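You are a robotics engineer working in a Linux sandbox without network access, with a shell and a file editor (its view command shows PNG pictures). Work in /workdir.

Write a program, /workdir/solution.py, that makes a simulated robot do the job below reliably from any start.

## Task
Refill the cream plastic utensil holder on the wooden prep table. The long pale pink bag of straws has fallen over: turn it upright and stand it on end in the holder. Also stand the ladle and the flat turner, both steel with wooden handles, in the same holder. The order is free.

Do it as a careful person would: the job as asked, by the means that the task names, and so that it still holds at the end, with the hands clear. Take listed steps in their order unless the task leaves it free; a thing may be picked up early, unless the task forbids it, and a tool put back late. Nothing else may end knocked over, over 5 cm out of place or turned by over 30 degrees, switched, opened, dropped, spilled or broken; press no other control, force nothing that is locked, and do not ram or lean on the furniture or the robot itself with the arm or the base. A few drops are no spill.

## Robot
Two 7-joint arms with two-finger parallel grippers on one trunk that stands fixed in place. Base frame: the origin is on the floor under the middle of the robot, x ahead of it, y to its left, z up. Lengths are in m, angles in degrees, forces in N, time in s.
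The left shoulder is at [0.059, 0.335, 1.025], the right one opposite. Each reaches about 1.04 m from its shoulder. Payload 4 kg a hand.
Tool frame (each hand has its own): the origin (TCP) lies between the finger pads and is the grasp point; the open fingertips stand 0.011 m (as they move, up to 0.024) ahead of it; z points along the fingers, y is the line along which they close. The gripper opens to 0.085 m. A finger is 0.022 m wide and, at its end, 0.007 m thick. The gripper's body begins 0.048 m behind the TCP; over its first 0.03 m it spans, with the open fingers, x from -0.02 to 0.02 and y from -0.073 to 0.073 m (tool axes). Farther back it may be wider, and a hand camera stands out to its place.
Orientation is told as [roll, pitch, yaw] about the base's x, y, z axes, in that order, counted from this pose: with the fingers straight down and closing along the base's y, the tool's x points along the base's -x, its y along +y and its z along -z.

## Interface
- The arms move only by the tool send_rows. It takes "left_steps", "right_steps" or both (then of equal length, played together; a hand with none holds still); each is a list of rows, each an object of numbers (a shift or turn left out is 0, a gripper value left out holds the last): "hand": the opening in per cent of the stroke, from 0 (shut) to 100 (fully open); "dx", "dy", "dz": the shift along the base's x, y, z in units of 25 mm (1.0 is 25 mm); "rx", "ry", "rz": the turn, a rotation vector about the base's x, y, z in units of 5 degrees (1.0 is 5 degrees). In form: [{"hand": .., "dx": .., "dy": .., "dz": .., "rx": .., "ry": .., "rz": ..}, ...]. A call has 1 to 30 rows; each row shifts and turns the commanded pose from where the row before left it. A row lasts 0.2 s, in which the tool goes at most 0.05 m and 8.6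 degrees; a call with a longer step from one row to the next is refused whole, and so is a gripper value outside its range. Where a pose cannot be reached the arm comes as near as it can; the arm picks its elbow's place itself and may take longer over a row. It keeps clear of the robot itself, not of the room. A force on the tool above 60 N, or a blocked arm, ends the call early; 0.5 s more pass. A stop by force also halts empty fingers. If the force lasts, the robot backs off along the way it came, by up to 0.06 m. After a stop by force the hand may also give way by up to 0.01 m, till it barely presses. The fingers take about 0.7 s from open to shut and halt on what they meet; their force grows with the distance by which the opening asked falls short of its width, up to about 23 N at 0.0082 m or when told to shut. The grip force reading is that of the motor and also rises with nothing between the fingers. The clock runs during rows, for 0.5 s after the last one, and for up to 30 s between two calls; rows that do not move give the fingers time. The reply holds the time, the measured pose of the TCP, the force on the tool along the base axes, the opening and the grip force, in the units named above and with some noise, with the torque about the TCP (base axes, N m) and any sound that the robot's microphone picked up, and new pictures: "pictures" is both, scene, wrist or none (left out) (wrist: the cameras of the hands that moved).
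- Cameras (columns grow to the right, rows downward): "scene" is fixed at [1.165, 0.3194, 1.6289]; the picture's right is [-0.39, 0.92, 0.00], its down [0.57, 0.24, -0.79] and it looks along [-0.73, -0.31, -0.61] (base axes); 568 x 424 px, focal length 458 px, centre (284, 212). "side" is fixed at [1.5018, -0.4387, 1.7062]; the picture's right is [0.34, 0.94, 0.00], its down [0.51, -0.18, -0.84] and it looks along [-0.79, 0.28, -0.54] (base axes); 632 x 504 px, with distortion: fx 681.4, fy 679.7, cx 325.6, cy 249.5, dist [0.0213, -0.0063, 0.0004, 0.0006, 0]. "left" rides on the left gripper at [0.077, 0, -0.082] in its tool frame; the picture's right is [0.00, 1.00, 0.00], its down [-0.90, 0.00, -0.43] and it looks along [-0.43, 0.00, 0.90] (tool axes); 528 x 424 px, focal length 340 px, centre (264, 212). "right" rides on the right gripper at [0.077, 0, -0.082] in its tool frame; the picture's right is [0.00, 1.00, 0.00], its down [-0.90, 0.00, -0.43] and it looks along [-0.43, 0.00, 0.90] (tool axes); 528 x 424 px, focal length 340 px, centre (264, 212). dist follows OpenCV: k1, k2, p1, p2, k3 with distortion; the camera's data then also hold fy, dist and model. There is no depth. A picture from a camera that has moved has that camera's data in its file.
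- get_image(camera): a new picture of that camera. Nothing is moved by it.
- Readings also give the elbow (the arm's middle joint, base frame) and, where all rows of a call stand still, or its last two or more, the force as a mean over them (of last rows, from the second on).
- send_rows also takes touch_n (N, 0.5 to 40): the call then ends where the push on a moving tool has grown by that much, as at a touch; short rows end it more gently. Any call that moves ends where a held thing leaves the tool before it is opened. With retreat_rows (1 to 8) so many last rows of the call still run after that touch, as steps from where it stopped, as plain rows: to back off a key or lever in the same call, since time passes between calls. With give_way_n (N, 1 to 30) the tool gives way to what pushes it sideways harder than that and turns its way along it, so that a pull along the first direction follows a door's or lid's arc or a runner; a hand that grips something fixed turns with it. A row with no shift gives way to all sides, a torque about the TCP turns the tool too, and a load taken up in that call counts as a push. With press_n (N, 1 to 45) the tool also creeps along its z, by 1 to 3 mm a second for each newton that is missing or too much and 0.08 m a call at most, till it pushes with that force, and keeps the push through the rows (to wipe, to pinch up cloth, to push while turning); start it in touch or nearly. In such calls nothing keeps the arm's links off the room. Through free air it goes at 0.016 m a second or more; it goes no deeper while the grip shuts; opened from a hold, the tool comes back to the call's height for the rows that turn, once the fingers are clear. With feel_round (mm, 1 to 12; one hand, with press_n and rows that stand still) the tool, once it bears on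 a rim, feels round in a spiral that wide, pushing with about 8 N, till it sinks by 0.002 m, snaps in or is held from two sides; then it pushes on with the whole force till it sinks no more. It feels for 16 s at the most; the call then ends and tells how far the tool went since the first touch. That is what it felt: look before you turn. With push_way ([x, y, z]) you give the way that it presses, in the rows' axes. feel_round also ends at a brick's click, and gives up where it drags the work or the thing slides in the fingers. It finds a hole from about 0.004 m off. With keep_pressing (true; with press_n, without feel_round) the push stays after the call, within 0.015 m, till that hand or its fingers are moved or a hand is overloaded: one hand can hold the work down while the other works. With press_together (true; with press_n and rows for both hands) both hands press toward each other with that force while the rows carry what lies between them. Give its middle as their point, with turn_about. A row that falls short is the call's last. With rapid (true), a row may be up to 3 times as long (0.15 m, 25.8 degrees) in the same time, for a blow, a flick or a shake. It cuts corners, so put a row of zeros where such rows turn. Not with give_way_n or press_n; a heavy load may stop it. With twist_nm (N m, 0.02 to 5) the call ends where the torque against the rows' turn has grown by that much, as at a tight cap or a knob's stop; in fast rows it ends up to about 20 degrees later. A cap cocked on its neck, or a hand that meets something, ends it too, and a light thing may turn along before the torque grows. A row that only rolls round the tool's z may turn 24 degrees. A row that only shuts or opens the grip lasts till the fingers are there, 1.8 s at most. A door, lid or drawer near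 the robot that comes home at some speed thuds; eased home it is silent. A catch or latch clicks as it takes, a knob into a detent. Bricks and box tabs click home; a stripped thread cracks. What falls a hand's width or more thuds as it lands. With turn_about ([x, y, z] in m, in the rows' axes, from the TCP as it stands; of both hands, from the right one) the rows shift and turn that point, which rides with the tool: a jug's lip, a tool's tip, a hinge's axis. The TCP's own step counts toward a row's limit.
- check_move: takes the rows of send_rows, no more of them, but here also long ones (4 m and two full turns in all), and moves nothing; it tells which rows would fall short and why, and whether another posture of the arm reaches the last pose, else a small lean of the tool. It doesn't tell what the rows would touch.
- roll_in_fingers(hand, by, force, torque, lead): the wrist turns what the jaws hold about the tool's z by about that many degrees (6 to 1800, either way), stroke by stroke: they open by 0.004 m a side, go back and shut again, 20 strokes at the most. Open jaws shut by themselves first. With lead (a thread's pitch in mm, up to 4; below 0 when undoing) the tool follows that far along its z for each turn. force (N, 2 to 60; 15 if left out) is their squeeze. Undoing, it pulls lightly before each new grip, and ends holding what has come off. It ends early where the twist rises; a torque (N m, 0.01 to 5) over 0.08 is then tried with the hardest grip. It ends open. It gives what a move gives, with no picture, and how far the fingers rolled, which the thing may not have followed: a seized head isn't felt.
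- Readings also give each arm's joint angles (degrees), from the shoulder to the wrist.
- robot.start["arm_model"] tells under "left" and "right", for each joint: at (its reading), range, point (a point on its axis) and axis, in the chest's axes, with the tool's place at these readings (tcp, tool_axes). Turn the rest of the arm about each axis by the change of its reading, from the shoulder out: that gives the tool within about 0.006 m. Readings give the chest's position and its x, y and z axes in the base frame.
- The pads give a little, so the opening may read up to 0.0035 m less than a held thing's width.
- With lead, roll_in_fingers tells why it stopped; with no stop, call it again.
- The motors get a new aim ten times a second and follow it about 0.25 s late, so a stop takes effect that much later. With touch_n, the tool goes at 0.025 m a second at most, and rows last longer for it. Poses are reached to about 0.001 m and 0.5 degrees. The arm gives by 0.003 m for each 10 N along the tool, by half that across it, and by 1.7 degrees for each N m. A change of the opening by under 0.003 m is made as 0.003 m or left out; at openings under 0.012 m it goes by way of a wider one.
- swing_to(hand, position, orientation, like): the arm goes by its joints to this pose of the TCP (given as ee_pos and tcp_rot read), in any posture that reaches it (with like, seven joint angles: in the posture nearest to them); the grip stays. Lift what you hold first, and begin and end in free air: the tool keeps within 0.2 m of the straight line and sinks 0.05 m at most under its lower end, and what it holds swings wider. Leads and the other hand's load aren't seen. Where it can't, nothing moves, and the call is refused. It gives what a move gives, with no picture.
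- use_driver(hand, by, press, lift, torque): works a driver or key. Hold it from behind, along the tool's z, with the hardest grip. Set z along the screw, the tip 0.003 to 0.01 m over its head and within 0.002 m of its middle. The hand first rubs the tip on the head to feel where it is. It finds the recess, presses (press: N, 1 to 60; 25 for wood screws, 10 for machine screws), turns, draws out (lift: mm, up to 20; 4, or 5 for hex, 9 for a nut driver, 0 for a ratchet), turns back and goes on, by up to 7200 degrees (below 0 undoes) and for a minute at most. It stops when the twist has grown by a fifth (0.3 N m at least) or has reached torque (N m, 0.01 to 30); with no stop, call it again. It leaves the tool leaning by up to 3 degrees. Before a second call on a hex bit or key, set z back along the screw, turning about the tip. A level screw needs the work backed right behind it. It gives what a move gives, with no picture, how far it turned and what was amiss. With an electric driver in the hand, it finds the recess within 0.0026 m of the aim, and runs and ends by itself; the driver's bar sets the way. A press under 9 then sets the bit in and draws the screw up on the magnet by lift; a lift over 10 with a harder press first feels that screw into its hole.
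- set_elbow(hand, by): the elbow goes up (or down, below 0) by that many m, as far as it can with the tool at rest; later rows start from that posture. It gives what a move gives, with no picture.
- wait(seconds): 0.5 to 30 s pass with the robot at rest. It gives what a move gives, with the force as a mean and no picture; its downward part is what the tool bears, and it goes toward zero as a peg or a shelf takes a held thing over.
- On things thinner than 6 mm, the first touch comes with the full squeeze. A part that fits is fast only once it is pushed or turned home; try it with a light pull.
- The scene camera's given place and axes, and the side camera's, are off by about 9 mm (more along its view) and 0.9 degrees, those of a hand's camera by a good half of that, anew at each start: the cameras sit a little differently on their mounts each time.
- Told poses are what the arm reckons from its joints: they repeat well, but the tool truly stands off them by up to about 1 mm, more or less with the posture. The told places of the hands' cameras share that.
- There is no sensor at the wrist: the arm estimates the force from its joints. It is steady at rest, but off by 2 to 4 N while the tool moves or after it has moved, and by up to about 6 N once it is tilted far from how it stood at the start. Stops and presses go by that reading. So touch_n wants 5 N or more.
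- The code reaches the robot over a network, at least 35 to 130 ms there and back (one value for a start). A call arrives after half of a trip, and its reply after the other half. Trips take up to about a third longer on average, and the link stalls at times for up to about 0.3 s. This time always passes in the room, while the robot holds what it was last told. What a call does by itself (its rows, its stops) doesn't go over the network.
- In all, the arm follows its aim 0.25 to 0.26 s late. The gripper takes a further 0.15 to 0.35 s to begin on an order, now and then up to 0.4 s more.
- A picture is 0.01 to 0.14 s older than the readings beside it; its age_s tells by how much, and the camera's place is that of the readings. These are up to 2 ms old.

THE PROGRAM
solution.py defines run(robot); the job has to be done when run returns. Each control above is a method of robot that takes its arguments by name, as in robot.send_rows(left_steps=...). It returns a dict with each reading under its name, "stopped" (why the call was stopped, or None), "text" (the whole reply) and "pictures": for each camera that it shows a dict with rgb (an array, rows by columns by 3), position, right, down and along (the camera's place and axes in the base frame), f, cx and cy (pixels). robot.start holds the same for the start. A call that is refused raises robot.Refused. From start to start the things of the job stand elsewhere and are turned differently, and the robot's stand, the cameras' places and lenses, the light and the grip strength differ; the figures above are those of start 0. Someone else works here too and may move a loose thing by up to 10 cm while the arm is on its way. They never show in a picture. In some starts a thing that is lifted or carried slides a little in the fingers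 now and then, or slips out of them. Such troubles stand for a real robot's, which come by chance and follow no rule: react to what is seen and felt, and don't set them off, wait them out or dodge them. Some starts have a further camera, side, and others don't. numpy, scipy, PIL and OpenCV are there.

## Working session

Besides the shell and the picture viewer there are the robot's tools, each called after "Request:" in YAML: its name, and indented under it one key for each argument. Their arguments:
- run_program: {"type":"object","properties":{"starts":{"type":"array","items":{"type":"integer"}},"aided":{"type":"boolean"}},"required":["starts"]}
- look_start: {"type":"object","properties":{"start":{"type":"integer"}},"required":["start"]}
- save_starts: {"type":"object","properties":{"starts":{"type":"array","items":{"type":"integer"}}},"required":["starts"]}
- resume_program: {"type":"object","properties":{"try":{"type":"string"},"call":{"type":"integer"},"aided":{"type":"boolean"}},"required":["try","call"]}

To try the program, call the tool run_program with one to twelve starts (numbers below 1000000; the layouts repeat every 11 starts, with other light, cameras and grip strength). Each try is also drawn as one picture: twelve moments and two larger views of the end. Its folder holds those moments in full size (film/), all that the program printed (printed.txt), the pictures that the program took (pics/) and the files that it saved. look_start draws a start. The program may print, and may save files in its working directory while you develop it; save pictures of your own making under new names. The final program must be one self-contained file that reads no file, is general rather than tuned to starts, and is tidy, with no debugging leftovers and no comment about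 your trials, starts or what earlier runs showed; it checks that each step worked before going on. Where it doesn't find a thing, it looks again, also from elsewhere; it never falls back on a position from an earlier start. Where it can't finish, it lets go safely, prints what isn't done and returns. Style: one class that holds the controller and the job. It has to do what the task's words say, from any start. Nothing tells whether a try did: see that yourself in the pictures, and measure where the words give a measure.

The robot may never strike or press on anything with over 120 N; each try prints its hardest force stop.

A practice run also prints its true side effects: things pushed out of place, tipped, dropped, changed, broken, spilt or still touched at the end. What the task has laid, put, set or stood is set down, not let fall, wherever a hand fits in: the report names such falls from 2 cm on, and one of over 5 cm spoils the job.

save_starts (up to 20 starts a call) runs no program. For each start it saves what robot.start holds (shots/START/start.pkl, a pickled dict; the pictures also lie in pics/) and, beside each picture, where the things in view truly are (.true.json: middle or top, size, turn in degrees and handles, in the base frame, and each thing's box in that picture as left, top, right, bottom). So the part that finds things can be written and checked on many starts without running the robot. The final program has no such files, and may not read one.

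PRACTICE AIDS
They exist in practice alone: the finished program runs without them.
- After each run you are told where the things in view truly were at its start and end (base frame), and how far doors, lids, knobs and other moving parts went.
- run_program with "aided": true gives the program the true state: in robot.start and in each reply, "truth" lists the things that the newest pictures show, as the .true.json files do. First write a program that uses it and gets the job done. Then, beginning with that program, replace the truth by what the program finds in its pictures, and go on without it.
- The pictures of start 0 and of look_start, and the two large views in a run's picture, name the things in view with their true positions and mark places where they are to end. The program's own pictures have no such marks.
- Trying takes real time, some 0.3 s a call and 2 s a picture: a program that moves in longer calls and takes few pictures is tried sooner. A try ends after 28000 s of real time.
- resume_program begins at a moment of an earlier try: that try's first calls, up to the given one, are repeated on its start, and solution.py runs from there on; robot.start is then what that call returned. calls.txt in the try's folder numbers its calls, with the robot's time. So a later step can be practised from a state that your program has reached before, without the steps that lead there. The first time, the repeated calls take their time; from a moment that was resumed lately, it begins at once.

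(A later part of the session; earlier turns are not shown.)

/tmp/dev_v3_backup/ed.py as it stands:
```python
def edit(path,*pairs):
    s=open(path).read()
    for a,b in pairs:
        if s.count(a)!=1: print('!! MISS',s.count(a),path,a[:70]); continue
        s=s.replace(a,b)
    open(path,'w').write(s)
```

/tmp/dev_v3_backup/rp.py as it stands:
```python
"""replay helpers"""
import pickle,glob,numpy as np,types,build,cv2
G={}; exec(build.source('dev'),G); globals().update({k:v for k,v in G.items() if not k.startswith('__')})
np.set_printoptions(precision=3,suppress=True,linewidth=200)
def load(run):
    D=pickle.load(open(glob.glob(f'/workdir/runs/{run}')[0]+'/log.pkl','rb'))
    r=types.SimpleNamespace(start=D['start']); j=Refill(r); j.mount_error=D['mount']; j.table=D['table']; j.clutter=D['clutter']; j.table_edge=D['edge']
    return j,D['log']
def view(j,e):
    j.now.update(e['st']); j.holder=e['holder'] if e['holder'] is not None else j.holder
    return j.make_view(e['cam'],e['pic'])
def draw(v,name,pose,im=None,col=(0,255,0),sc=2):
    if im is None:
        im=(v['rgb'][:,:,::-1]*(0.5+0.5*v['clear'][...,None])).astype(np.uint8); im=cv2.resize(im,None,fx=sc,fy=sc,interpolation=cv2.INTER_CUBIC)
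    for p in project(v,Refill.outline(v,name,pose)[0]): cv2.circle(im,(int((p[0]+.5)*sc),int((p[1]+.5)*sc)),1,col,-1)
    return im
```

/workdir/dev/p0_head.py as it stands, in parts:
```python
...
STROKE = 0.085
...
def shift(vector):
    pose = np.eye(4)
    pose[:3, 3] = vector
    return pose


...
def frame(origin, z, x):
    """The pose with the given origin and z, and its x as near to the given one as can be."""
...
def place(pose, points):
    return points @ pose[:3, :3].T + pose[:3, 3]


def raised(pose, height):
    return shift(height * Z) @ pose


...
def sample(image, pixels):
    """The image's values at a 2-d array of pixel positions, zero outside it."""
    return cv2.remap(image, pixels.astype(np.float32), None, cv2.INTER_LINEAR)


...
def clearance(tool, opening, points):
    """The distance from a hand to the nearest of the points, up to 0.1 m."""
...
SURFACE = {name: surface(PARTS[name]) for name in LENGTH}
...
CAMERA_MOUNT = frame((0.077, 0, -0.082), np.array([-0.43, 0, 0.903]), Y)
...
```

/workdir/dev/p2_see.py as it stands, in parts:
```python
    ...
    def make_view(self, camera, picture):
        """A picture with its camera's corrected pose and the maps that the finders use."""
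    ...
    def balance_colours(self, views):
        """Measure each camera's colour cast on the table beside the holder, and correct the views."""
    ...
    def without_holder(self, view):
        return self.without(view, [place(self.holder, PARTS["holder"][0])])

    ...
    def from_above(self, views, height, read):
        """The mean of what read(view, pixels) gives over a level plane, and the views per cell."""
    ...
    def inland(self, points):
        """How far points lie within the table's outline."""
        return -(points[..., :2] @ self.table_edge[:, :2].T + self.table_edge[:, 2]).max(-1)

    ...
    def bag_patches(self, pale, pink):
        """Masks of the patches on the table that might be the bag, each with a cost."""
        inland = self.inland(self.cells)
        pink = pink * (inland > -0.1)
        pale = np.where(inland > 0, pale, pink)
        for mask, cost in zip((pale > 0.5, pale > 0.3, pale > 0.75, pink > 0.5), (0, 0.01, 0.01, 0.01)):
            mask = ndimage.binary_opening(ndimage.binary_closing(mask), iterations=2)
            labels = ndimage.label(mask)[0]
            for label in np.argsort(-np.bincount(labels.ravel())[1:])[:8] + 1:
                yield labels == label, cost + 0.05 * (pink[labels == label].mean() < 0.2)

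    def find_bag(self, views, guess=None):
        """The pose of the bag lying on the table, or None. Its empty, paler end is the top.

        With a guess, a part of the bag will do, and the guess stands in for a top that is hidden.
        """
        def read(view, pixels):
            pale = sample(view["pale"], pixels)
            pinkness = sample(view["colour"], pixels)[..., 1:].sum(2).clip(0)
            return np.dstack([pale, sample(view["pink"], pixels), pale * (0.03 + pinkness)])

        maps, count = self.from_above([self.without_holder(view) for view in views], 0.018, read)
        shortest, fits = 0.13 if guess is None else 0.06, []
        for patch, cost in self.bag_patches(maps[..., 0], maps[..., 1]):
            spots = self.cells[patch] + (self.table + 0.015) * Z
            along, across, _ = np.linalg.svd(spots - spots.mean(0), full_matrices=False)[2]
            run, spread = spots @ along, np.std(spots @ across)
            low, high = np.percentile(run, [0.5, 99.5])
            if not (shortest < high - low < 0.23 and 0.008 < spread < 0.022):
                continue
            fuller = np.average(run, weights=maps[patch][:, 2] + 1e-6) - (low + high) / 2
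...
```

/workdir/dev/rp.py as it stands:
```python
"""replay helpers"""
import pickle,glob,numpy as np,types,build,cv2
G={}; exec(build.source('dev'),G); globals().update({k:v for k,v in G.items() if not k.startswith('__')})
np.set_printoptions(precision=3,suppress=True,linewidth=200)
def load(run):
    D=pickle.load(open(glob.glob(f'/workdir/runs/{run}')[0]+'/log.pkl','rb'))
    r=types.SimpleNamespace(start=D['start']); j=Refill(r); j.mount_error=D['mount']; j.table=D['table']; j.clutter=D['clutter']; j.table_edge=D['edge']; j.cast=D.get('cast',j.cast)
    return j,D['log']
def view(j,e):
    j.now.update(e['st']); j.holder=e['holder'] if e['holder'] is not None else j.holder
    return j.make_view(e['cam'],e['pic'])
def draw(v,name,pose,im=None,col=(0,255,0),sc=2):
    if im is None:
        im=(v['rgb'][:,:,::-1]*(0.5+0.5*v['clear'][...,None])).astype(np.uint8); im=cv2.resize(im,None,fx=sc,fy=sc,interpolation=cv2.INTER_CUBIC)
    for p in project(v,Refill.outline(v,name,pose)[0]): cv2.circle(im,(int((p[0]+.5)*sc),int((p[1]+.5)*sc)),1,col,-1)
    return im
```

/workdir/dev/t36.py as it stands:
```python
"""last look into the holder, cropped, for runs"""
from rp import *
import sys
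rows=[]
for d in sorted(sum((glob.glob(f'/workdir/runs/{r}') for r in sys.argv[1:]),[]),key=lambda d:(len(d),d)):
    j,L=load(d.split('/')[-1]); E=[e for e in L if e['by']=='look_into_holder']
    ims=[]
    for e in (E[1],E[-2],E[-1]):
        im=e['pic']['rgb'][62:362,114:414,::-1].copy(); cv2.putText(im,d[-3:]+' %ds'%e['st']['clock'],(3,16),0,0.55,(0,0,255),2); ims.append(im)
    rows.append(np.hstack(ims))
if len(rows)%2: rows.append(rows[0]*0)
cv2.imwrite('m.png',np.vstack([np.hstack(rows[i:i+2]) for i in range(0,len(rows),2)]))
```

```bash
cd /workdir/runs/041_start90; awk '$1>=20 && $1<=120' trace.txt | grep -v "patch" | cut -c1-190 | head -48; cat ../040_start90/pics/164_right.json | head -c 700; ls ../040_start90/film | head -20 | tr '\n' ' '
```

```text
41 watch [ 0.334 -0.016  1.192] [ 0.606 -0.35  -0.714] -0.001
41 way right 3.126 (0.1, -15, 1) heading -29.809 [ 0.548 -0.363  0.794]
44   moved right [ 0.526 -0.332  1.059] [ 12.  25.  34.  78. -27.  88. 114.] 0.085
46   moved right [ 0.526 -0.332  0.929] [ 10.  31.  31.  94. -32.  68. 123.] 0.085
48   moved right [ 0.526 -0.33   0.854] [  9.  37.  29.  99. -38.  59. 129.] 0.085
48 holder 0.817 [ 0.612 -0.177  0.779] 90.203
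51   felt right [ 0.526 -0.329  0.809] [ 0.001 -0.    -0.   ] [0.2, -0.6, -1.5]
53   grip right 0.02 0.019 2.2
55   moved right [ 0.526 -0.33   1.059] [ 11.  24.  32.  78. -27.  87. 113.] 0.018
60   moved right [ 0.516 -0.344  1.058] [ 55.  19.  70.  95. -15.  64. -13.] 0.018
62   moved right [ 0.516 -0.345  0.908] [ 44.  29.  58. 112. -30.  40.  -2.] 0.018
67   felt right [ 0.517 -0.345  0.809] [-0.001  0.    -0.   ] [-0.8, 1.6, 3.1]
69   grip right 0.085 0.085 0.0
72   moved right [ 0.516 -0.345  1.058] [ 55.  19.  70.  95. -15.  64. -13.] 0.085
72 == bag real 270.218
91 watch [ 0.334 -0.016  1.192] [ 0.61  -0.351 -0.711] -0.868
91 way right 1.273 (0.019, 0, 1) heading 89.875 [0.029 0.    0.018]
97   moved right [ 0.593 -0.389  1.057] [  6.  32.  24.  62. -13.  88. -15.] 0.085
99   moved right [ 0.6   -0.389  0.927] [  6.  38.  22.  76. -14.  68. -13.] 0.085
100   moved right [ 0.601 -0.389  0.852] [  5.  43.  20.  82. -16.  58. -12.] 0.085
100 holder 0.809 [ 0.613 -0.176  0.779] 89.998
104   felt right [ 0.601 -0.39   0.807] [ 0.  0. -0.] [1.0, -0.4, 0.1]
109   grip right 0 0.002 11.3
110   grip right 0.008 0.008 0.7
112   grip right 0 0.002 27.5
115   moved right [ 0.601 -0.389  1.057] [  4.  34.  22.  60. -12.  89. -16.] 0.002
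120   moved right [ 0.612 -0.132  1.212] [ -1.  38.  -8.  33. -31. 103.  75.] 0.002
{"position": [0.6998, -0.3494, 0.998], "right": [0.0025, -1.0, -0.0026], "down": [-0.8347, -0.0035, 0.5507], "along": [-0.5507, 0.0007, -0.8347], "f": 339.9, "cx": 264.0, "cy": 212.0, "age_s": 0.038}00_0s.png 01_31s.png 02_64s.png 03_93s.png 04_142s.png 05_199s.png 06_283s.png 07_381s.png 08_405s.png 09_473s.png 10_556s.png 11_622s.png 
```

```bash
cd /workdir/dev; cat > t40.py <<'E'
from rp import *
import json
j,L=load('041_start90')
def pic(n,run='040_start90'):
    f=glob.glob(f'/workdir/runs/{run}/pics/{n:03d}_*.png')[0]; p=json.load(open(f[:-3]+'json')); p['rgb']=cv2.imread(f)[...,::-1].copy(); return f.split('_')[-1][:-4],p
E=[e for e in L if e['by']=='look_again']
for n in (44,93):
    for c,p in [pic(44 if n==44 else 94)]:
        T=shift(p['position']); T[:3,:3]=np.c_[p['right'],p['down'],p['along']]; tool=T@np.linalg.inv(CAMERA_MOUNT)
        j.holder=E[0]['holder']; print(n,tool[:3,3],tool[:3,2],'gap holder',[round(clearance(raised(tool,-h),STROKE,place(j.holder,SURFACE['holder'])),3) for h in (0,.02,.045)],'clutter',[round(clearance(raised(tool,-h),STROKE,j.clutter),3) for h in (0,.02,.045)])
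j.now.update(E[3]['st']); j.trace=lambda *a:print('   ',*[np.round(x,3) if not isinstance(x,str) else x for x in a])
guess=None
for a,b in ((124,127),(160,164),(196,199),(231,234),(266,269)):
    g=frame(np.array([0.42,-0.33,0.794]),X,Z)
    for n in (a,b):
        c,p=pic(n); v=j.make_view(c,p); r=j.find_bag([v],g); print(n,None if r is None else place(r,0.19*Z))
        if r is not None: g=r
E
python3 t40.py 2>&1 | cut -c1-150
```

```text
44 [ 0.527 -0.35   0.854] [-0.     0.256 -0.967] gap holder [np.float64(0.03), np.float64(0.03), np.float64(0.03)] clutter [np.float64(0.038), np.floa
93 [ 0.527 -0.326  0.852] [-0.002 -0.002 -1.   ] gap holder [np.float64(0.027), np.float64(0.027), np.float64(0.027)] clutter [np.float64(0.053), np.f
      patch 0.062 0.185 0.014 -0.016 [ 0.535 -0.349  0.794] -0.126
      patch 0.161 0.077 0.012 0.0 [ 0.697 -0.377  0.794] -88.958
      patch 0.071 0.185 0.014 -0.016 [ 0.534 -0.349  0.794] 0.247
      patch 0.171 0.077 0.012 0.0 [ 0.697 -0.377  0.794] -89.035
      patch 0.067 0.178 0.013 -0.016 [ 0.535 -0.349  0.794] -0.341
      patch 0.173 0.075 0.012 0.001 [ 0.697 -0.375  0.794] -89.842
124 [ 0.63  -0.349  0.794]
      patch 0.175 0.073 0.01 0.0 [ 0.692 -0.375  0.794] -90.0
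      patch 0.185 0.073 0.01 0.0 [ 0.692 -0.375  0.794] -89.842
      patch 0.185 0.072 0.01 0.0 [ 0.692 -0.375  0.794] -89.762
127 [ 0.692 -0.47   0.794]
      patch 0.064 0.187 0.014 -0.016 [ 0.534 -0.349  0.794] 0.012
      patch 0.076 0.19 0.014 -0.017 [ 0.537 -0.349  0.794] 0.053
      patch 0.072 0.183 0.013 -0.018 [ 0.535 -0.349  0.794] -0.153
160 [ 0.629 -0.349  0.794]
164 None
      patch 0.062 0.185 0.014 -0.007 [ 0.534 -0.349  0.794] 0.069
      patch 0.157 0.077 0.013 0.0 [ 0.7   -0.377  0.794] -89.95
      patch 0.076 0.19 0.014 -0.007 [ 0.537 -0.349  0.794] 0.184
      patch 0.167 0.077 0.013 0.0 [ 0.699 -0.377  0.794] -90.0
      patch 0.073 0.182 0.013 -0.008 [ 0.534 -0.349  0.794] 0.102
      patch 0.17 0.075 0.013 0.001 [ 0.699 -0.375  0.794] -89.42
196 [ 0.629 -0.349  0.794]
      patch 0.175 0.073 0.01 0.0 [ 0.692 -0.468  0.794] 89.813
      patch 0.185 0.073 0.01 0.0 [ 0.693 -0.468  0.794] 89.928
      patch 0.185 0.073 0.01 0.001 [ 0.691 -0.375  0.794] -88.347
199 [ 0.694 -0.47   0.794]
      patch 0.064 0.187 0.014 -0.013 [ 0.534 -0.349  0.794] 0.067
      patch 0.076 0.19 0.014 -0.014 [ 0.537 -0.349  0.794] 0.207
      patch 0.074 0.184 0.013 -0.014 [ 0.535 -0.349  0.794] -0.028
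231 [ 0.629 -0.349  0.794]
234 None
      patch 0.062 0.185 0.014 -0.021 [ 0.535 -0.349  0.794] -0.016
      patch 0.154 0.077 0.014 0.0 [ 0.7   -0.377  0.794] -89.369
      patch 0.074 0.187 0.014 -0.022 [ 0.537 -0.349  0.794] 0.147
      patch 0.165 0.077 0.014 0.0 [ 0.701 -0.377  0.794] -89.656
      patch 0.069 0.18 0.014 -0.021 [ 0.532 -0.349  0.794] -0.005
      patch 0.166 0.075 0.014 -0.001 [ 0.699 -0.375  0.794] -89.545
266 [ 0.63  -0.349  0.794]
      patch 0.101 0.22 0.017 -0.008 [ 0.535 -0.349  0.794] -0.178
      patch 0.175 0.073 0.01 0.001 [ 0.69  -0.375  0.794] -88.918
      patch 0.184 0.073 0.01 0.0 [ 0.692 -0.375  0.794] -89.732
      patch 0.019 0.183 0.014 -0.021 [ 0.537 -0.349  0.794] -0.386
      patch 0.186 0.073 0.009 0.001 [ 0.689 -0.375  0.794] -88.153
      patch 0.15 0.063 0.009 0.0 [ 0.45  -0.369  0.794] 16.408
269 [ 0.632 -0.35   0.794]
```

```bash
cd /workdir/dev; cat > e.py <<'E'
from ed import edit
edit('p2_see.py',
('''        inland = self.inland(self.cells)
        pink = pink * (inland > -0.1)
        pale = np.where(inland > 0, pale, pink)
''','''        pale, pink = (share * (self.inland(self.cells) > -0.1) for share in (pale, pink))
'''),
('''        With a guess, a part of the bag will do, and the guess stands in for a top that is hidden.
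        """
        def read(view, pixels):
            pale = sample(view["pale"], pixels)
            pinkness = sample(view["colour"], pixels)[..., 1:].sum(2).clip(0)
            return np.dstack([pale, sample(view["pink"], pixels), pale * (0.03 + pinkness)])

        maps, count = self.from_above([self.without_holder(view) for view in views], 0.018, read)
''','''        White counts as bag only where the table is behind it, since the floor is white too. With a
        guess, a part of the bag will do, and the guess stands in for a top that is hidden.
        """
        def read(view, pixels):
            eye = view["pose"][:3, 3]
            behind = self.cells + (self.cells - eye) * height / (eye[2] - self.table - height)
            pink = sample(view["pink"], pixels)
            pale = np.where(self.inland(behind) > 0.004, sample(view["pale"], pixels), pink)
            pinkness = sample(view["colour"], pixels)[..., 1:].sum(2).clip(0)
            return np.dstack([pale, pink, pale * (0.03 + pinkness)])

        height = 0.018
        maps, count = self.from_above([self.without_holder(view) for view in views], height, read)
'''))
E
python3 e.py; python3 t40.py 2>&1 | grep -v patch | cut -c1-100 | tail -10; cat c3.py; ls -la /tmp/colour.pkl
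```

```text
124 [ 0.63  -0.349  0.794]
127 [ 0.632 -0.349  0.794]
160 [ 0.629 -0.349  0.794]
164 [ 0.632 -0.349  0.794]
196 [ 0.629 -0.349  0.794]
199 [ 0.632 -0.349  0.794]
231 [ 0.629 -0.349  0.794]
234 [ 0.632 -0.35   0.794]
266 [ 0.63  -0.349  0.794]
269 [ 0.632 -0.35   0.794]
"""old against new colour handling on logged pictures"""
from rp import *
import sys
O={}; exec(open('/tmp/old_dev.py').read(),O)
D=pickle.load(open('/tmp/colour.pkl','rb'))[int(sys.argv[1])::2]
def job(d,cls):
    j=cls(types.SimpleNamespace(start=d['start'])); j.mount_error=d['mount']; j.table=d['table']; j.table_edge=d['edge']; j.holder=d['H']; j.trace=lambda *a:None; return j
for d in D:
    res=[]
    for cls in(O['Refill'],Refill):
        j=job(d,cls); V=[view(j,e) for e in d['tour']]; j.holder=d['H']
        if cls is Refill: j.balance_colours(V+[view(j,e) for e in d['held'] if e['cam']=='scene'][:1]); j.holder=d['H']
        j.find_table(V); edge=j.inland(np.array([[.6,0],[.6,.5],[.6,-.5]])); j.table=d['table']; j.holder=d['H']
        p=j.find_bag(V); err=None
        def e_(p): return None if p is None else tuple(int(x) for x in np.rint([1000*(place(p,.095*Z)-d['c'])@d['u'],1000*(place(p,.19*Z)-d['c'])@np.cross(Z,d['u']),(bearing(p[:3,2])-bearing(d['u'])+180)%360-180]))
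        ag=[e_(j.find_bag([view(j,e)],p)) for e in d['again'] if p is not None and d['s']%11 not in(2,4)]
        I=[view(j,e) for e in d['inside']]; st=j.find_bag_inside(I) if I else []
        lo,hi=np.percentile(st,[2,98],axis=0) if len(st) else (Z*0,Z*0)
        res.append(f"{np.int32(edge*100)} {e_(p)} {[a and a[0] for a in ag]} in {len(st)} {hi[2]*1000:.0f} {1000*(hi-lo)[0]:.0f}")
    print(d['s'],np.int32(100*np.r_[j.cast['left'],j.cast['right']]),*res,sep=' | ')
-rw-r--r-- 1 agent agent 768603108 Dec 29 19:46 /tmp/colour.pkl
```

```bash
cd /workdir/dev; cat > c7.py <<'E'
"""v9 against current find_bag on logged pictures; prints only differences"""
from rp import *
import sys,os
O={}; exec(''.join(open(f'v9/{p}.py').read() for p in ('p0_head','p1_move','p2_see','p3_plan','p4_job')),O)
D=pickle.load(open('/tmp/colour.pkl','rb'))[int(sys.argv[1])::2]
def job(d,cls):
    j=cls(types.SimpleNamespace(start=d['start'])); j.mount_error=d['mount']; j.table=d['table']; j.table_edge=d['edge']; j.holder=d['H']; j.trace=lambda *a:None; return j
n=0
for d in D:
    res=[]
    for cls in(O['Refill'],Refill):
        j=job(d,cls); V=[view(j,e) for e in d['tour']]; j.holder=d['H']
        j.balance_colours(V+[view(j,e) for e in d['held'] if e['cam']=='scene'][:1]); j.holder=d['H']
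        p=j.find_bag(V); g=p
        r=[p]
        for e in d['again']:
            q=j.find_bag([view(j,e)],g) if g is not None else None; r.append(q)
        res.append([np.full(3,9.) if q is None else place(q,.19*Z) for q in r])
    dif=np.abs(np.array(res[0])-np.array(res[1])).max(1); n+=len(dif)
    if dif.max()>0.0015 or res[1][0][0]>5: print(d['s'],dif)
print('compared',n)
E
python3 c7.py 0 > /tmp/a.txt 2>&1 & python3 c7.py 1 > /tmp/b.txt 2>&1; wait; cat /tmp/a.txt /tmp/b.txt | cut -c1-150
```

```text
compared 120
compared 120
```

```bash
cd /workdir/dev; mkdir -p v10; cp p0_head.py p1_move.py p2_see.py p3_plan.py p4_job.py v10/; python3 build.py dev
```

```text
(no output)
```

Request:
run_program:
  starts: [91,92,93,94,95,96,97,98,99,100,101,102]

```text
start 91: the program ran to its end; ended at 368 s after 270 calls; force stops 0; side effects: none; picture: runs/042_start91/film.png
truly, at the start (base frame, m): ladle middle [0.509, 0.342, 0.793], turned 89.0 degrees; utensil box top [0.506, 0.071, 0.784], turned 21.0 degrees; turner middle [0.407, 0.384, 0.784], turned 86.0 degrees; straw bag middle [0.477, -0.31, 0.795], turned 169.0 degrees; utensil holder middle [0.506, 0.071, 0.885], turned 21.0 degrees; stone pestle middle [0.69, -0.165, 0.865], turned 90.0 degrees; basil bunch middle [0.69, 0.0, 0.816], turned 100.0 degrees
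truly, at the end (base frame, m): ladle middle [0.468, 0.032, 0.921], turned 65.0 degrees; turner middle [0.458, 0.089, 0.933], turned -54.0 degrees; straw bag middle [0.542, 0.091, 0.867]; sour plum jar middle [0.43, -0.48, 0.88], turned 90.0 degrees; morning pill box friday lid middle [0.641, 0.37, 0.804], turned to -0.0 degrees (shut 0.0, open 110.0); morning pill box thursday lid middle [0.641, 0.4, 0.804], turned to -0.0 degrees (shut 0.0, open 110.0); morning pill box saturday lid middle [0.641, 0.34, 0.804], turned to -0.0 degrees (shut 0.0, open 110.0); morning pill box wednesday lid middle [0.641, 0.43, 0.804], turned to -0.0 degrees (shut 0.0, open 110.0); morning pill box sunday lid middle [0.641, 0.31, 0.804], turned to -0.0 degrees (shut 0.0, open 110.0); morning pill box tuesday lid middle [0.641, 0.46, 0.804], turned to -0.0 degrees (shut 0.0, open 110.0); garlic clove middle [0.651, -0.42, 0.795], turned 90.0 degrees; morning pill box monday lid middle [0.641, 0.49, 0.804], turned to -0.0 degrees (shut 0.0, open 110.0); morning pill box middle [0.645, 0.4, 0.791], turned -90.0 degrees; utensil holder middle [0.506, 0.071, 0.885], turned 21.0 degrees; garlic clove middle [0.669, -0.42, 0.795], turned 90.0 degrees; sauce dish middle [0.66, -0.42, 0.791], turned 90.0 degrees
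truly, parts that move: morning pill box friday lid turns from 0 (shut) to 110 (open) degrees: -0 at the start, -0 to -0 on the way, -0 at the end; morning pill box thursday lid turns from 0 (shut) to 110 (open) degrees: -0 at the start, -0 to -0 on the way, -0 at the end; morning pill box saturday lid turns from 0 (shut) to 110 (open) degrees: -0 at the start, -0 to -0 on the way, -0 at the end; morning pill box wednesday lid turns from 0 (shut) to 110 (open) degrees: -0 at the start, -0 to -0 on the way, -0 at the end; morning pill box sunday lid turns from 0 (shut) to 110 (open) degrees: -0 at the start, -0 to -0 on the way, -0 at the end; morning pill box tuesday lid turns from 0 (shut) to 110 (open) degrees: -0 at the start, -0 to -0 on the way, -0 at the end; morning pill box monday lid turns from 0 (shut) to 110 (open) degrees: -0 at the start, -0 to -0 on the way, -0 at the end
213 Trouble: the fingers did not close on the turner
368 All three stand in the holder.

start 92: the program ran to its end; ended at 298 s after 226 calls; force stops 0; side effects: none; picture: runs/042_start92/film.png
truly, at the start (base frame, m): ladle middle [0.54, 0.215, 0.793], turned 93.0 degrees; turner middle [0.42, 0.111, 0.784], turned 92.0 degrees; straw bag middle [0.476, -0.36, 0.795], turned 169.0 degrees; utensil holder middle [0.516, -0.178, 0.885], turned -34.0 degrees
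truly, at the end (base frame, m): ladle middle [0.472, -0.175, 0.924], turned 11.0 degrees; turner middle [0.501, -0.128, 0.933], turned -93.0 degrees; straw bag middle [0.553, -0.199, 0.869]; sour plum jar middle [0.43, -0.53, 0.88], turned 90.0 degrees; utensil holder middle [0.516, -0.178, 0.885], turned -34.0 degrees; morning pill box wednesday lid middle [0.641, 0.38, 0.804], turned to -0.0 degrees (shut 0.0, open 110.0); morning pill box tuesday lid middle [0.641, 0.41, 0.804], turned to -0.0 degrees (shut 0.0, open 110.0); morning pill box thursday lid middle [0.641, 0.35, 0.804], turned to -0.0 degrees (shut 0.0, open 110.0); morning pill box monday lid middle [0.641, 0.44, 0.804], turned to -0.0 degrees (shut 0.0, open 110.0); morning pill box friday lid middle [0.641, 0.32, 0.804], turned to -0.0 degrees (shut 0.0, open 110.0); morning pill box saturday lid middle [0.641, 0.29, 0.804], turned to -0.0 degrees (shut 0.0, open 110.0); morning pill box middle [0.645, 0.35, 0.791], turned -90.0 degrees; morning pill box sunday lid middle [0.641, 0.26, 0.804], turned to -0.0 degrees (shut 0.0, open 110.0); stone pestle middle [0.69, -0.215, 0.865], turned 90.0 degrees; garlic clove middle [0.651, -0.47, 0.795], turned 90.0 degrees
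truly, parts that move: morning pill box wednesday lid turns from 0 (shut) to 110 (open) degrees: -0 at the start, -0 to -0 on the way, -0 at the end; morning pill box tuesday lid turns from 0 (shut) to 110 (open) degrees: -0 at the start, -0 to -0 on the way, -0 at the end; morning pill box thursday lid turns from 0 (shut) to 110 (open) degrees: -0 at the start, -0 to -0 on the way, -0 at the end; morning pill box monday lid turns from 0 (shut) to 110 (open) degrees: -0 at the start, -0 to -0 on the way, -0 at the end; morning pill box friday lid turns from 0 (shut) to 110 (open) degrees: -0 at the start, -0 to -0 on the way, -0 at the end; morning pill box saturday lid turns from 0 (shut) to 110 (open) degrees: -0 at the start, -0 to -0 on the way, -0 at the end; morning pill box sunday lid turns from 0 (shut) to 110 (open) degrees: -0 at the start, -0 to -0 on the way, -0 at the end; dial turns from 0 (shut) to 355 (open) degrees: 0 at the start, 0 to 0 on the way, 0 at the end
298 All three stand in the holder.

start 93: the program ran to its end; ended at 237 s after 186 calls; force stops 0; side effects: none; picture: runs/042_start93/film.png
truly, at the start (base frame, m): ladle middle [0.588, 0.501, 0.793], turned -91.0 degrees; turner middle [0.47, 0.34, 0.784], turned 90.0 degrees; straw bag middle [0.526, -0.31, 0.795], turned 169.0 degrees; utensil holder middle [0.545, -0.025, 0.885], turned -139.0 degrees
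truly, at the end (base frame, m): ladle middle [0.522, -0.074, 0.922], turned 86.0 degrees; turner middle [0.498, -0.019, 0.933], turned -49.0 degrees; straw bag middle [0.569, 0.008, 0.858]; sour plum jar middle [0.48, -0.48, 0.88], turned 90.0 degrees; morning pill box friday lid middle [0.691, 0.37, 0.804], turned to -0.0 degrees (shut 0.0, open 110.0); morning pill box thursday lid middle [0.691, 0.4, 0.804], turned to -0.0 degrees (shut 0.0, open 110.0); morning pill box saturday lid middle [0.691, 0.34, 0.804], turned to -0.0 degrees (shut 0.0, open 110.0)
truly, parts that move: morning pill box friday lid turns from 0 (shut) to 110 (open) degrees: -0 at the start, -0 to -0 on the way, -0 at the end; morning pill box thursday lid turns from 0 (shut) to 110 (open) degrees: -0 at the start, -0 to -0 on the way, -0 at the end; morning pill box saturday lid turns from 0 (shut) to 110 (open) degrees: -0 at the start, -0 to -0 on the way, -0 at the end; morning pill box wednesday lid turns from 0 (shut) to 110 (open) degrees: -0 at the start, -0 to -0 on the way, -0 at the end; morning pill box sunday lid turns from 0 (shut) to 110 (open) degrees: -0 at the start, -0 to -0 on the way, -0 at the end; morning pill box tuesday lid turns from 0 (shut) to 110 (open) degrees: -0 at the start, -0 to -0 on the way, -0 at the end; morning pill box monday lid turns from 0 (shut) to 110 (open) degrees: -0 at the start, -0 to -0 on the way, -0 at the end; meat mincer crank turns from 0 (shut) to 360 (open) degrees: 0 at the start, 0 to 0 on the way, 0 at the end
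237 All three stand in the holder.

start 94: the program ran to its end; ended at 342 s after 289 calls; force stops 0; side effects: none; picture: runs/042_start94/film.png
truly, at the start (base frame, m): ladle middle [0.63, 0.342, 0.793], turned 90.0 degrees; turner middle [0.495, 0.38, 0.784], turned -93.0 degrees; straw bag middle [0.576, -0.31, 0.795], turned 169.0 degrees; utensil holder middle [0.531, 0.051, 0.885], turned -67.0 degrees
truly, at the end (base frame, m): ladle middle [0.57, 0.016, 0.921], turned 154.0 degrees; utensil box top [0.531, 0.051, 0.784], turned -67.0 degrees; turner middle [0.512, 0.009, 0.933], turned 8.0 degrees; straw bag middle [0.513, 0.092, 0.867]; sour plum jar middle [0.53, -0.48, 0.88], turned 90.0 degrees
truly, parts that move: morning pill box sunday lid turns from 0 (shut) to 110 (open) degrees: -0 at the start, -0 to -0 on the way, -0 at the end; morning pill box saturday lid turns from 0 (shut) to 110 (open) degrees: -0 at the start, -0 to -0 on the way, -0 at the end; morning pill box friday lid turns from 0 (shut) to 110 (open) degrees: -0 at the start, -0 to -0 on the way, -0 at the end; morning pill box thursday lid turns from 0 (shut) to 110 (open) degrees: -0 at the start, -0 to -0 on the way, -0 at the end; morning pill box wednesday lid turns from 0 (shut) to 110 (open) degrees: -0 at the start, -0 to -0 on the way, -0 at the end; morning pill box tuesday lid turns from 0 (shut) to 110 (open) degrees: -0 at the start, -0 to -0 on the way, -0 at the end; morning pill box monday lid turns from 0 (shut) to 110 (open) degrees: -0 at the start, -0 to -0 on the way, -0 at the end
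55 Trouble: stopped in row 5 (right hand): the held thing left the tool; the commanded pose is now the measured one
236 Trouble: stopped in row 6 (left hand): the held thing left the tool; the commanded pose is now the measured one
342 All three stand in the holder.

start 95: the program ran to its end; ended at 215 s after 192 calls; force stops 0; side effects: none; picture: runs/042_start95/film.png
truly, at the start (base frame, m): ladle middle [0.58, 0.292, 0.793], turned 90.0 degrees; turner middle [0.476, 0.368, 0.784], turned 89.0 degrees; straw bag middle [0.526, -0.36, 0.795], turned 169.0 degrees; utensil holder middle [0.499, 0.007, 0.885], turned -7.0 degrees
truly, at the end (base frame, m): ladle middle [0.446, -0.011, 0.922], turned 28.0 degrees; turner middle [0.462, 0.045, 0.933], turned -67.0 degrees; straw bag middle [0.537, -0.007, 0.856]; sour plum jar middle [0.48, -0.53, 0.88], turned 90.0 degrees; morning pill box wednesday lid middle [0.691, 0.38, 0.804], turned to -0.0 degrees (shut 0.0, open 110.0); morning pill box thursday lid middle [0.691, 0.35, 0.804], turned to -0.0 degrees (shut 0.0, open 110.0); morning pill box tuesday lid middle [0.691, 0.41, 0.804], turned to -0.0 degrees (shut 0.0, open 110.0)
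truly, parts that move: morning pill box wednesday lid turns from 0 (shut) to 110 (open) degrees: -0 at the start, -0 to -0 on the way, -0 at the end; morning pill box tuesday lid turns from 0 (shut) to 110 (open) degrees: -0 at the start, -0 to -0 on the way, -0 at the end; morning pill box thursday lid turns from 0 (shut) to 110 (open) degrees: -0 at the start, -0 to -0 on the way, -0 at the end; morning pill box sunday lid turns from 0 (shut) to 110 (open) degrees: -0 at the start, -0 to -0 on the way, -0 at the end; morning pill box saturday lid turns from 0 (shut) to 110 (open) degrees: -0 at the start, -0 to -0 on the way, -0 at the end; morning pill box friday lid turns from 0 (shut) to 110 (open) degrees: -0 at the start, -0 to -0 on the way, -0 at the end; morning pill box monday lid turns from 0 (shut) to 110 (open) degrees: -0 at the start, -0 to -0 on the way, -0 at the end
214 All three stand in the holder.

start 96: the program ran to its end; ended at 372 s after 287 calls; force stops 0; side effects: none; picture: runs/042_start96/film.png
truly, at the start (base frame, m): ladle middle [0.576, 0.329, 0.793], turned 99.0 degrees; turner middle [0.47, 0.34, 0.784], turned 90.0 degrees; straw bag middle [0.526, -0.31, 0.795], turned 169.0 degrees; utensil holder middle [0.506, -0.041, 0.885], turned -43.0 degrees
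truly, at the end (base frame, m): ladle middle [0.488, 0.007, 0.923], turned -89.0 degrees; turner middle [0.455, -0.039, 0.933], turned 34.0 degrees; straw bag middle [0.539, -0.062, 0.867]; sour plum jar middle [0.48, -0.48, 0.88], turned 90.0 degrees; morning pill box friday lid middle [0.691, 0.37, 0.804], turned to -0.0 degrees (shut 0.0, open 110.0); morning pill box thursday lid middle [0.691, 0.4, 0.804], turned to -0.0 degrees (shut 0.0, open 110.0); morning pill box saturday lid middle [0.691, 0.34, 0.804], turned to -0.0 degrees (shut 0.0, open 110.0)
truly, parts that move: morning pill box friday lid turns from 0 (shut) to 110 (open) degrees: -0 at the start, -0 to -0 on the way, -0 at the end; morning pill box thursday lid turns from 0 (shut) to 110 (open) degrees: -0 at the start, -0 to -0 on the way, -0 at the end; morning pill box saturday lid turns from 0 (shut) to 110 (open) degrees: -0 at the start, -0 to -0 on the way, -0 at the end; morning pill box sunday lid turns from 0 (shut) to 110 (open) degrees: -0 at the start, -0 to -0 on the way, -0 at the end; morning pill box wednesday lid turns from 0 (shut) to 110 (open) degrees: -0 at the start, -0 to -0 on the way, -0 at the end; morning pill box tuesday lid turns from 0 (shut) to 110 (open) degrees: -0 at the start, -0 to -0 on the way, -0 at the end; dial turns from 0 (shut) to 355 (open) degrees: 0 at the start, 0 to 0 on the way, 0 at the end
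167 Trouble: the ladle is no longer where it was
372 All three stand in the holder.

start 97: the program ran to its end; ended at 227 s after 182 calls; force stops 0; side effects: none; picture: runs/042_start97/film.png
truly, at the start (base frame, m): ladle middle [0.63, 0.342, 0.793], turned 90.0 degrees; turner middle [0.488, 0.294, 0.784], turned -85.0 degrees; straw bag middle [0.576, -0.31, 0.795], turned 169.0 degrees; utensil holder middle [0.573, -0.03, 0.885], turned -13.0 degrees
truly, at the end (base frame, m): ladle middle [0.533, -0.045, 0.923], turned 49.0 degrees; turner middle [0.544, 0.012, 0.933], turned -88.0 degrees; straw bag middle [0.619, -0.03, 0.866]; sour plum jar middle [0.53, -0.48, 0.88], turned 90.0 degrees
truly, parts that move: morning pill box sunday lid turns from 0 (shut) to 110 (open) degrees: -0 at the start, -0 to -0 on the way, -0 at the end; morning pill box saturday lid turns from 0 (shut) to 110 (open) degrees: -0 at the start, -0 to -0 on the way, -0 at the end; morning pill box friday lid turns from 0 (shut) to 110 (open) degrees: -0 at the start, -0 to -0 on the way, -0 at the end; morning pill box thursday lid turns from 0 (shut) to 110 (open) degrees: -0 at the start, -0 to -0 on the way, -0 at the end; morning pill box wednesday lid turns from 0 (shut) to 110 (open) degrees: -0 at the start, -0 to -0 on the way, -0 at the end; morning pill box tuesday lid turns from 0 (shut) to 110 (open) degrees: -0 at the start, -0 to -0 on the way, -0 at the end; morning pill box monday lid turns from 0 (shut) to 110 (open) degrees: -0 at the start, -0 to -0 on the way, -0 at the end
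226 All three stand in the holder.

start 98: the program ran to its end; ended at 263 s after 205 calls; force stops 0; side effects: none; picture: runs/042_start98/film.png
truly, at the start (base frame, m): ladle middle [0.638, 0.298, 0.793], turned -78.0 degrees; turner middle [0.52, 0.34, 0.784], turned 90.0 degrees; straw bag middle [0.576, -0.31, 0.795], turned 169.0 degrees; utensil holder middle [0.564, -0.031, 0.885], turned 107.0 degrees
truly, at the end (base frame, m): ladle middle [0.595, -0.069, 0.919], turned 154.0 degrees; utensil box top [0.564, -0.031, 0.784], turned 107.0 degrees; turner middle [0.538, -0.063, 0.934], turned -11.0 degrees; straw bag middle [0.551, 0.01, 0.868]; sour plum jar middle [0.53, -0.48, 0.88], turned 90.0 degrees
truly, parts that move: morning pill box sunday lid turns from 0 (shut) to 110 (open) degrees: -0 at the start, -0 to -0 on the way, -0 at the end; morning pill box saturday lid turns from 0 (shut) to 110 (open) degrees: -0 at the start, -0 to -0 on the way, -0 at the end; morning pill box friday lid turns from 0 (shut) to 110 (open) degrees: -0 at the start, -0 to -0 on the way, -0 at the end; morning pill box thursday lid turns from 0 (shut) to 110 (open) degrees: -0 at the start, -0 to -0 on the way, -0 at the end; morning pill box wednesday lid turns from 0 (shut) to 110 (open) degrees: -0 at the start, -0 to -0 on the way, -0 at the end; morning pill box tuesday lid turns from 0 (shut) to 110 (open) degrees: -0 at the start, -0 to -0 on the way, -0 at the end; morning pill box monday lid turns from 0 (shut) to 110 (open) degrees: -0 at the start, -0 to -0 on the way, -0 at the end
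262 All three stand in the holder.

start 99: the program ran to its end; ended at 337 s after 262 calls; force stops 0; side effects: none; picture: runs/042_start99/film.png
truly, at the start (base frame, m): ladle middle [0.58, 0.342, 0.793], turned 90.0 degrees; turner middle [0.47, 0.34, 0.784], turned 90.0 degrees; straw bag middle [0.526, -0.31, 0.795], turned 169.0 degrees; utensil holder middle [0.471, 0.02, 0.885], turned 82.0 degrees
truly, at the end (base frame, m): ladle middle [0.487, -0.032, 0.921], turned 122.0 degrees; turner middle [0.432, -0.012, 0.933], turned 7.0 degrees; straw bag middle [0.469, 0.063, 0.867]; sour plum jar middle [0.48, -0.48, 0.88], turned 90.0 degrees; morning pill box friday lid middle [0.691, 0.37, 0.804], turned to -0.0 degrees (shut 0.0, open 110.0); morning pill box thursday lid middle [0.691, 0.4, 0.804], turned to -0.0 degrees (shut 0.0, open 110.0); morning pill box saturday lid middle [0.691, 0.34, 0.804], turned to -0.0 degrees (shut 0.0, open 110.0); morning pill box wednesday lid middle [0.691, 0.43, 0.804], turned to -0.0 degrees (shut 0.0, open 110.0)
truly, parts that move: morning pill box friday lid turns from 0 (shut) to 110 (open) degrees: -0 at the start, -0 to -0 on the way, -0 at the end; morning pill box thursday lid turns from 0 (shut) to 110 (open) degrees: -0 at the start, -0 to -0 on the way, -0 at the end; morning pill box saturday lid turns from 0 (shut) to 110 (open) degrees: -0 at the start, -0 to -0 on the way, -0 at the end; morning pill box sunday lid turns from 0 (shut) to 110 (open) degrees: -0 at the start, -0 to -0 on the way, -0 at the end; morning pill box wednesday lid turns from 0 (shut) to 110 (open) degrees: -0 at the start, -0 to -0 on the way, -0 at the end; morning pill box tuesday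 lid turns from 0 (shut) to 110 (open) degrees: -0 at the start, -0 to -0 on the way, -0 at the end; morning pill box monday lid turns from 0 (shut) to 110 (open) degrees: -0 at the start, -0 to -0 on the way, -0 at the end
218 Trouble: stopped in row 10 (left hand): the held thing left the tool; the commanded pose is now the measured one
337 All three stand in the holder.

start 100: the program ran to its end; ended at 309 s after 242 calls; force stops 0; side effects: none; picture: runs/042_start100/film.png
truly, at the start (base frame, m): ladle middle [0.622, 0.357, 0.793], turned 87.0 degrees; turner middle [0.52, 0.34, 0.784], turned 90.0 degrees; straw bag middle [0.576, -0.31, 0.795], turned 169.0 degrees; utensil holder middle [0.496, 0.081, 0.885], turned 95.0 degrees
truly, at the end (base frame, m): ladle middle [0.524, 0.04, 0.92], turned 123.0 degrees; turner middle [0.468, 0.038, 0.933], turned 35.0 degrees; straw bag middle [0.482, 0.126, 0.866]; sour plum jar middle [0.53, -0.48, 0.88], turned 90.0 degrees; utensil holder middle [0.496, 0.081, 0.885], turned 95.0 degrees
truly, parts that move: morning pill box sunday lid turns from 0 (shut) to 110 (open) degrees: -0 at the start, -0 to -0 on the way, -0 at the end; morning pill box saturday lid turns from 0 (shut) to 110 (open) degrees: -0 at the start, -0 to -0 on the way, -0 at the end; morning pill box friday lid turns from 0 (shut) to 110 (open) degrees: -0 at the start, -0 to -0 on the way, -0 at the end; morning pill box thursday lid turns from 0 (shut) to 110 (open) degrees: -0 at the start, -0 to -0 on the way, -0 at the end; morning pill box wednesday lid turns from 0 (shut) to 110 (open) degrees: -0 at the start, -0 to -0 on the way, -0 at the end; morning pill box tuesday lid turns from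 0 (shut) to 110 (open) degrees: -0 at the start, -0 to -0 on the way, -0 at the end; morning pill box monday lid turns from 0 (shut) to 110 (open) degrees: -0 at the start, -0 to -0 on the way, -0 at the end
308 All three stand in the holder.

start 101: the program ran to its end; ended at 307 s after 233 calls; force stops 0; side effects: none; picture: runs/042_start101/film.png
truly, at the start (base frame, m): ladle middle [0.58, 0.342, 0.793], turned 90.0 degrees; turner middle [0.478, 0.271, 0.784], turned -93.0 degrees; straw bag middle [0.528, -0.314, 0.795], turned 179.0 degrees; utensil holder middle [0.611, -0.175, 0.885], turned 90.0 degrees
truly, at the end (base frame, m): ladle middle [0.636, -0.221, 0.921], turned 127.0 degrees; turner middle [0.577, -0.21, 0.933], turned 1.0 degrees; straw bag middle [0.602, -0.133, 0.865]; sour plum jar middle [0.48, -0.48, 0.88], turned 90.0 degrees; utensil holder middle [0.612, -0.175, 0.885], turned 91.0 degrees; morning pill box friday lid middle [0.691, 0.37, 0.804], turned to -0.0 degrees (shut 0.0, open 110.0); morning pill box thursday lid middle [0.691, 0.4, 0.804], turned to -0.0 degrees (shut 0.0, open 110.0); morning pill box saturday lid middle [0.691, 0.34, 0.804], turned to -0.0 degrees (shut 0.0, open 110.0); morning pill box wednesday lid middle [0.691, 0.43, 0.804], turned to -0.0 degrees (shut 0.0, open 110.0)
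truly, parts that move: morning pill box friday lid turns from 0 (shut) to 110 (open) degrees: -0 at the start, -0 to -0 on the way, -0 at the end; morning pill box thursday lid turns from 0 (shut) to 110 (open) degrees: -0 at the start, -0 to -0 on the way, -0 at the end; morning pill box saturday lid turns from 0 (shut) to 110 (open) degrees: -0 at the start, -0 to -0 on the way, -0 at the end; morning pill box wednesday lid turns from 0 (shut) to 110 (open) degrees: -0 at the start, -0 to -0 on the way, -0 at the end; morning pill box sunday lid turns from 0 (shut) to 110 (open) degrees: -0 at the start, -0 to -0 on the way, -0 at the end; dial turns from 0 (shut) to 355 (open) degrees: 0 at the start, 0 to 0 on the way, 0 at the end; morning pill box tuesday lid turns from 0 (shut) to 110 (open) degrees: -0 at the start, -0 to -0 on the way, -0 at the end; morning pill box monday lid turns from 0 (shut) to 110 (open) degrees: -0 at the start, -0 to -0 on the way, -0 at the end
307 All three stand in the holder.

start 102: the program ran to its end; ended at 246 s after 193 calls; force stops 0; side effects: none; picture: runs/042_start102/film.png
truly, at the start (base frame, m): ladle middle [0.509, 0.342, 0.793], turned 89.0 degrees; turner middle [0.407, 0.384, 0.784], turned 86.0 degrees; straw bag middle [0.476, -0.31, 0.795], turned 169.0 degrees; utensil holder middle [0.506, 0.071, 0.885], turned 21.0 degrees; stone pestle middle [0.69, -0.165, 0.865], turned 90.0 degrees; basil bunch middle [0.69, 0.0, 0.816], turned 100.0 degrees
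truly, at the end (base frame, m): ladle middle [0.467, 0.033, 0.921], turned 71.0 degrees; utensil box top [0.506, 0.071, 0.784], turned 21.0 degrees; turner middle [0.539, 0.047, 0.934], turned 97.0 degrees; straw bag middle [0.54, 0.093, 0.863]; sour plum jar middle [0.43, -0.48, 0.88], turned 90.0 degrees; morning pill box friday lid middle [0.641, 0.37, 0.804], turned to -0.0 degrees (shut 0.0, open 110.0); morning pill box thursday lid middle [0.641, 0.4, 0.804], turned to -0.0 degrees (shut 0.0, open 110.0); morning pill box saturday lid middle [0.641, 0.34, 0.804], turned to -0.0 degrees (shut 0.0, open 110.0); morning pill box wednesday lid middle [0.641, 0.43, 0.804], turned to -0.0 degrees (shut 0.0, open 110.0); morning pill box sunday lid middle [0.641, 0.31, 0.804], turned to -0.0 degrees (shut 0.0, open 110.0); morning pill box tuesday lid middle [0.641, 0.46, 0.804], turned to -0.0 degrees (shut 0.0, open 110.0); morning pill box monday lid middle [0.641, 0.49, 0.804], turned to -0.0 degrees (shut 0.0, open 110.0); garlic clove middle [0.651, -0.42, 0.795], turned 90.0 degrees; utensil holder middle [0.506, 0.071, 0.885], turned 21.0 degrees; morning pill box middle [0.645, 0.4, 0.791], turned -90.0 degrees; garlic clove middle [0.669, -0.42, 0.795], turned 90.0 degrees
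truly, parts that move: morning pill box friday lid turns from 0 (shut) to 110 (open) degrees: -0 at the start, -0 to -0 on the way, -0 at the end; morning pill box thursday lid turns from 0 (shut) to 110 (open) degrees: -0 at the start, -0 to -0 on the way, -0 at the end; morning pill box saturday lid turns from 0 (shut) to 110 (open) degrees: -0 at the start, -0 to -0 on the way, -0 at the end; morning pill box wednesday lid turns from 0 (shut) to 110 (open) degrees: -0 at the start, -0 to -0 on the way, -0 at the end; morning pill box sunday lid turns from 0 (shut) to 110 (open) degrees: -0 at the start, -0 to -0 on the way, -0 at the end; morning pill box tuesday lid turns from 0 (shut) to 110 (open) degrees: -0 at the start, -0 to -0 on the way, -0 at the end; morning pill box monday lid turns from 0 (shut) to 110 (open) degrees: -0 at the start, -0 to -0 on the way, -0 at the end
246 All three stand in the holder.
```

```bash
cd /workdir; cd runs/042_start91; awk '$1>=195 && $1<=330' trace.txt | grep -v "patch\|moved" | cut -c1-160 | head -40; cd /workdir/dev; python3 t36.py 042_start93 042_start95 042_start98 042_start102
```

```text
200 watch [0.07  0.188 1.241] [ 0.676 -0.185 -0.713] 0.802
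200 way right 2.677 (0.035, 20, -1) heading 111.422 [-0.034  0.023  0.004]
205 again turner 0.942 0.001
207 again turner 0.939 0.001
209 holder 0.789 [0.509 0.07  0.78 ] 21.109
209 again turner 0.917 0.001
212   felt right [0.398 0.262 0.809] [ 0. -0. -0.] [2.0, -0.3, 3.1]
213   grip right 0 0.008 34.4
215   grip right 0.045 0.045 0.1
238 holder 0.807 [0.506 0.071 0.78 ] 21.433
238 turner 0.951 1.0 [0.4   0.288 0.784] 84.426
238 ladle 0.569 1.0 [ 0.58  -0.747  0.784] -2.65
251 holder 0.924 [0.506 0.072 0.78 ] 21.474
251 ladle in holder 0.825 [-0.031 -0.01  -0.01 ] [-0.137 -0.13   0.982]
251 straws 4016 [-0.    -0.028  0.03 ] [0.039 0.006 0.089] [0.068 0.032 0.198]
251 == turner real 831.816
276 watch [ 0.306 -0.043  1.309] [ 0.3    0.173 -0.938] 0.995
276 way left 3.685 (0.085, 0, 1) heading 0.0 [0.448 0.465 0.784]
279 again turner 0.956 0.001
281 again turner 0.915 0.001
283 holder 0.758 [0.506 0.071 0.78 ] 20.751
283 again turner 0.675 0.001
286   felt left [0.395 0.224 0.806] [-0.  0. -0.] [0.8, 0.0, 0.4]
288   grip left 0 0.018 35.1
300   felt left [0.488 0.379 0.807] [-0.     0.    -0.001] [-0.1, 0.0, 1.9]
301   grip left 0.045 0.045 0.2
303 == turner real 961.42
315 watch [ 0.307 -0.043  1.31 ] [ 0.306  0.17  -0.937] 0.994
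315 way left 2.048 (0.035, 30, 1) heading -53.526 [-0.034  0.021  0.004]
319 again turner 0.911 0.001
321 again turner 0.944 0.002
323 holder 0.809 [0.506 0.07  0.78 ] 20.86
323 again turner 0.737 0.002
326   felt left [0.512 0.323 0.809] [ 0.     0.    -0.001] [1.2, -0.8, -0.2]
327   grip left 0 0.018 34.8
```

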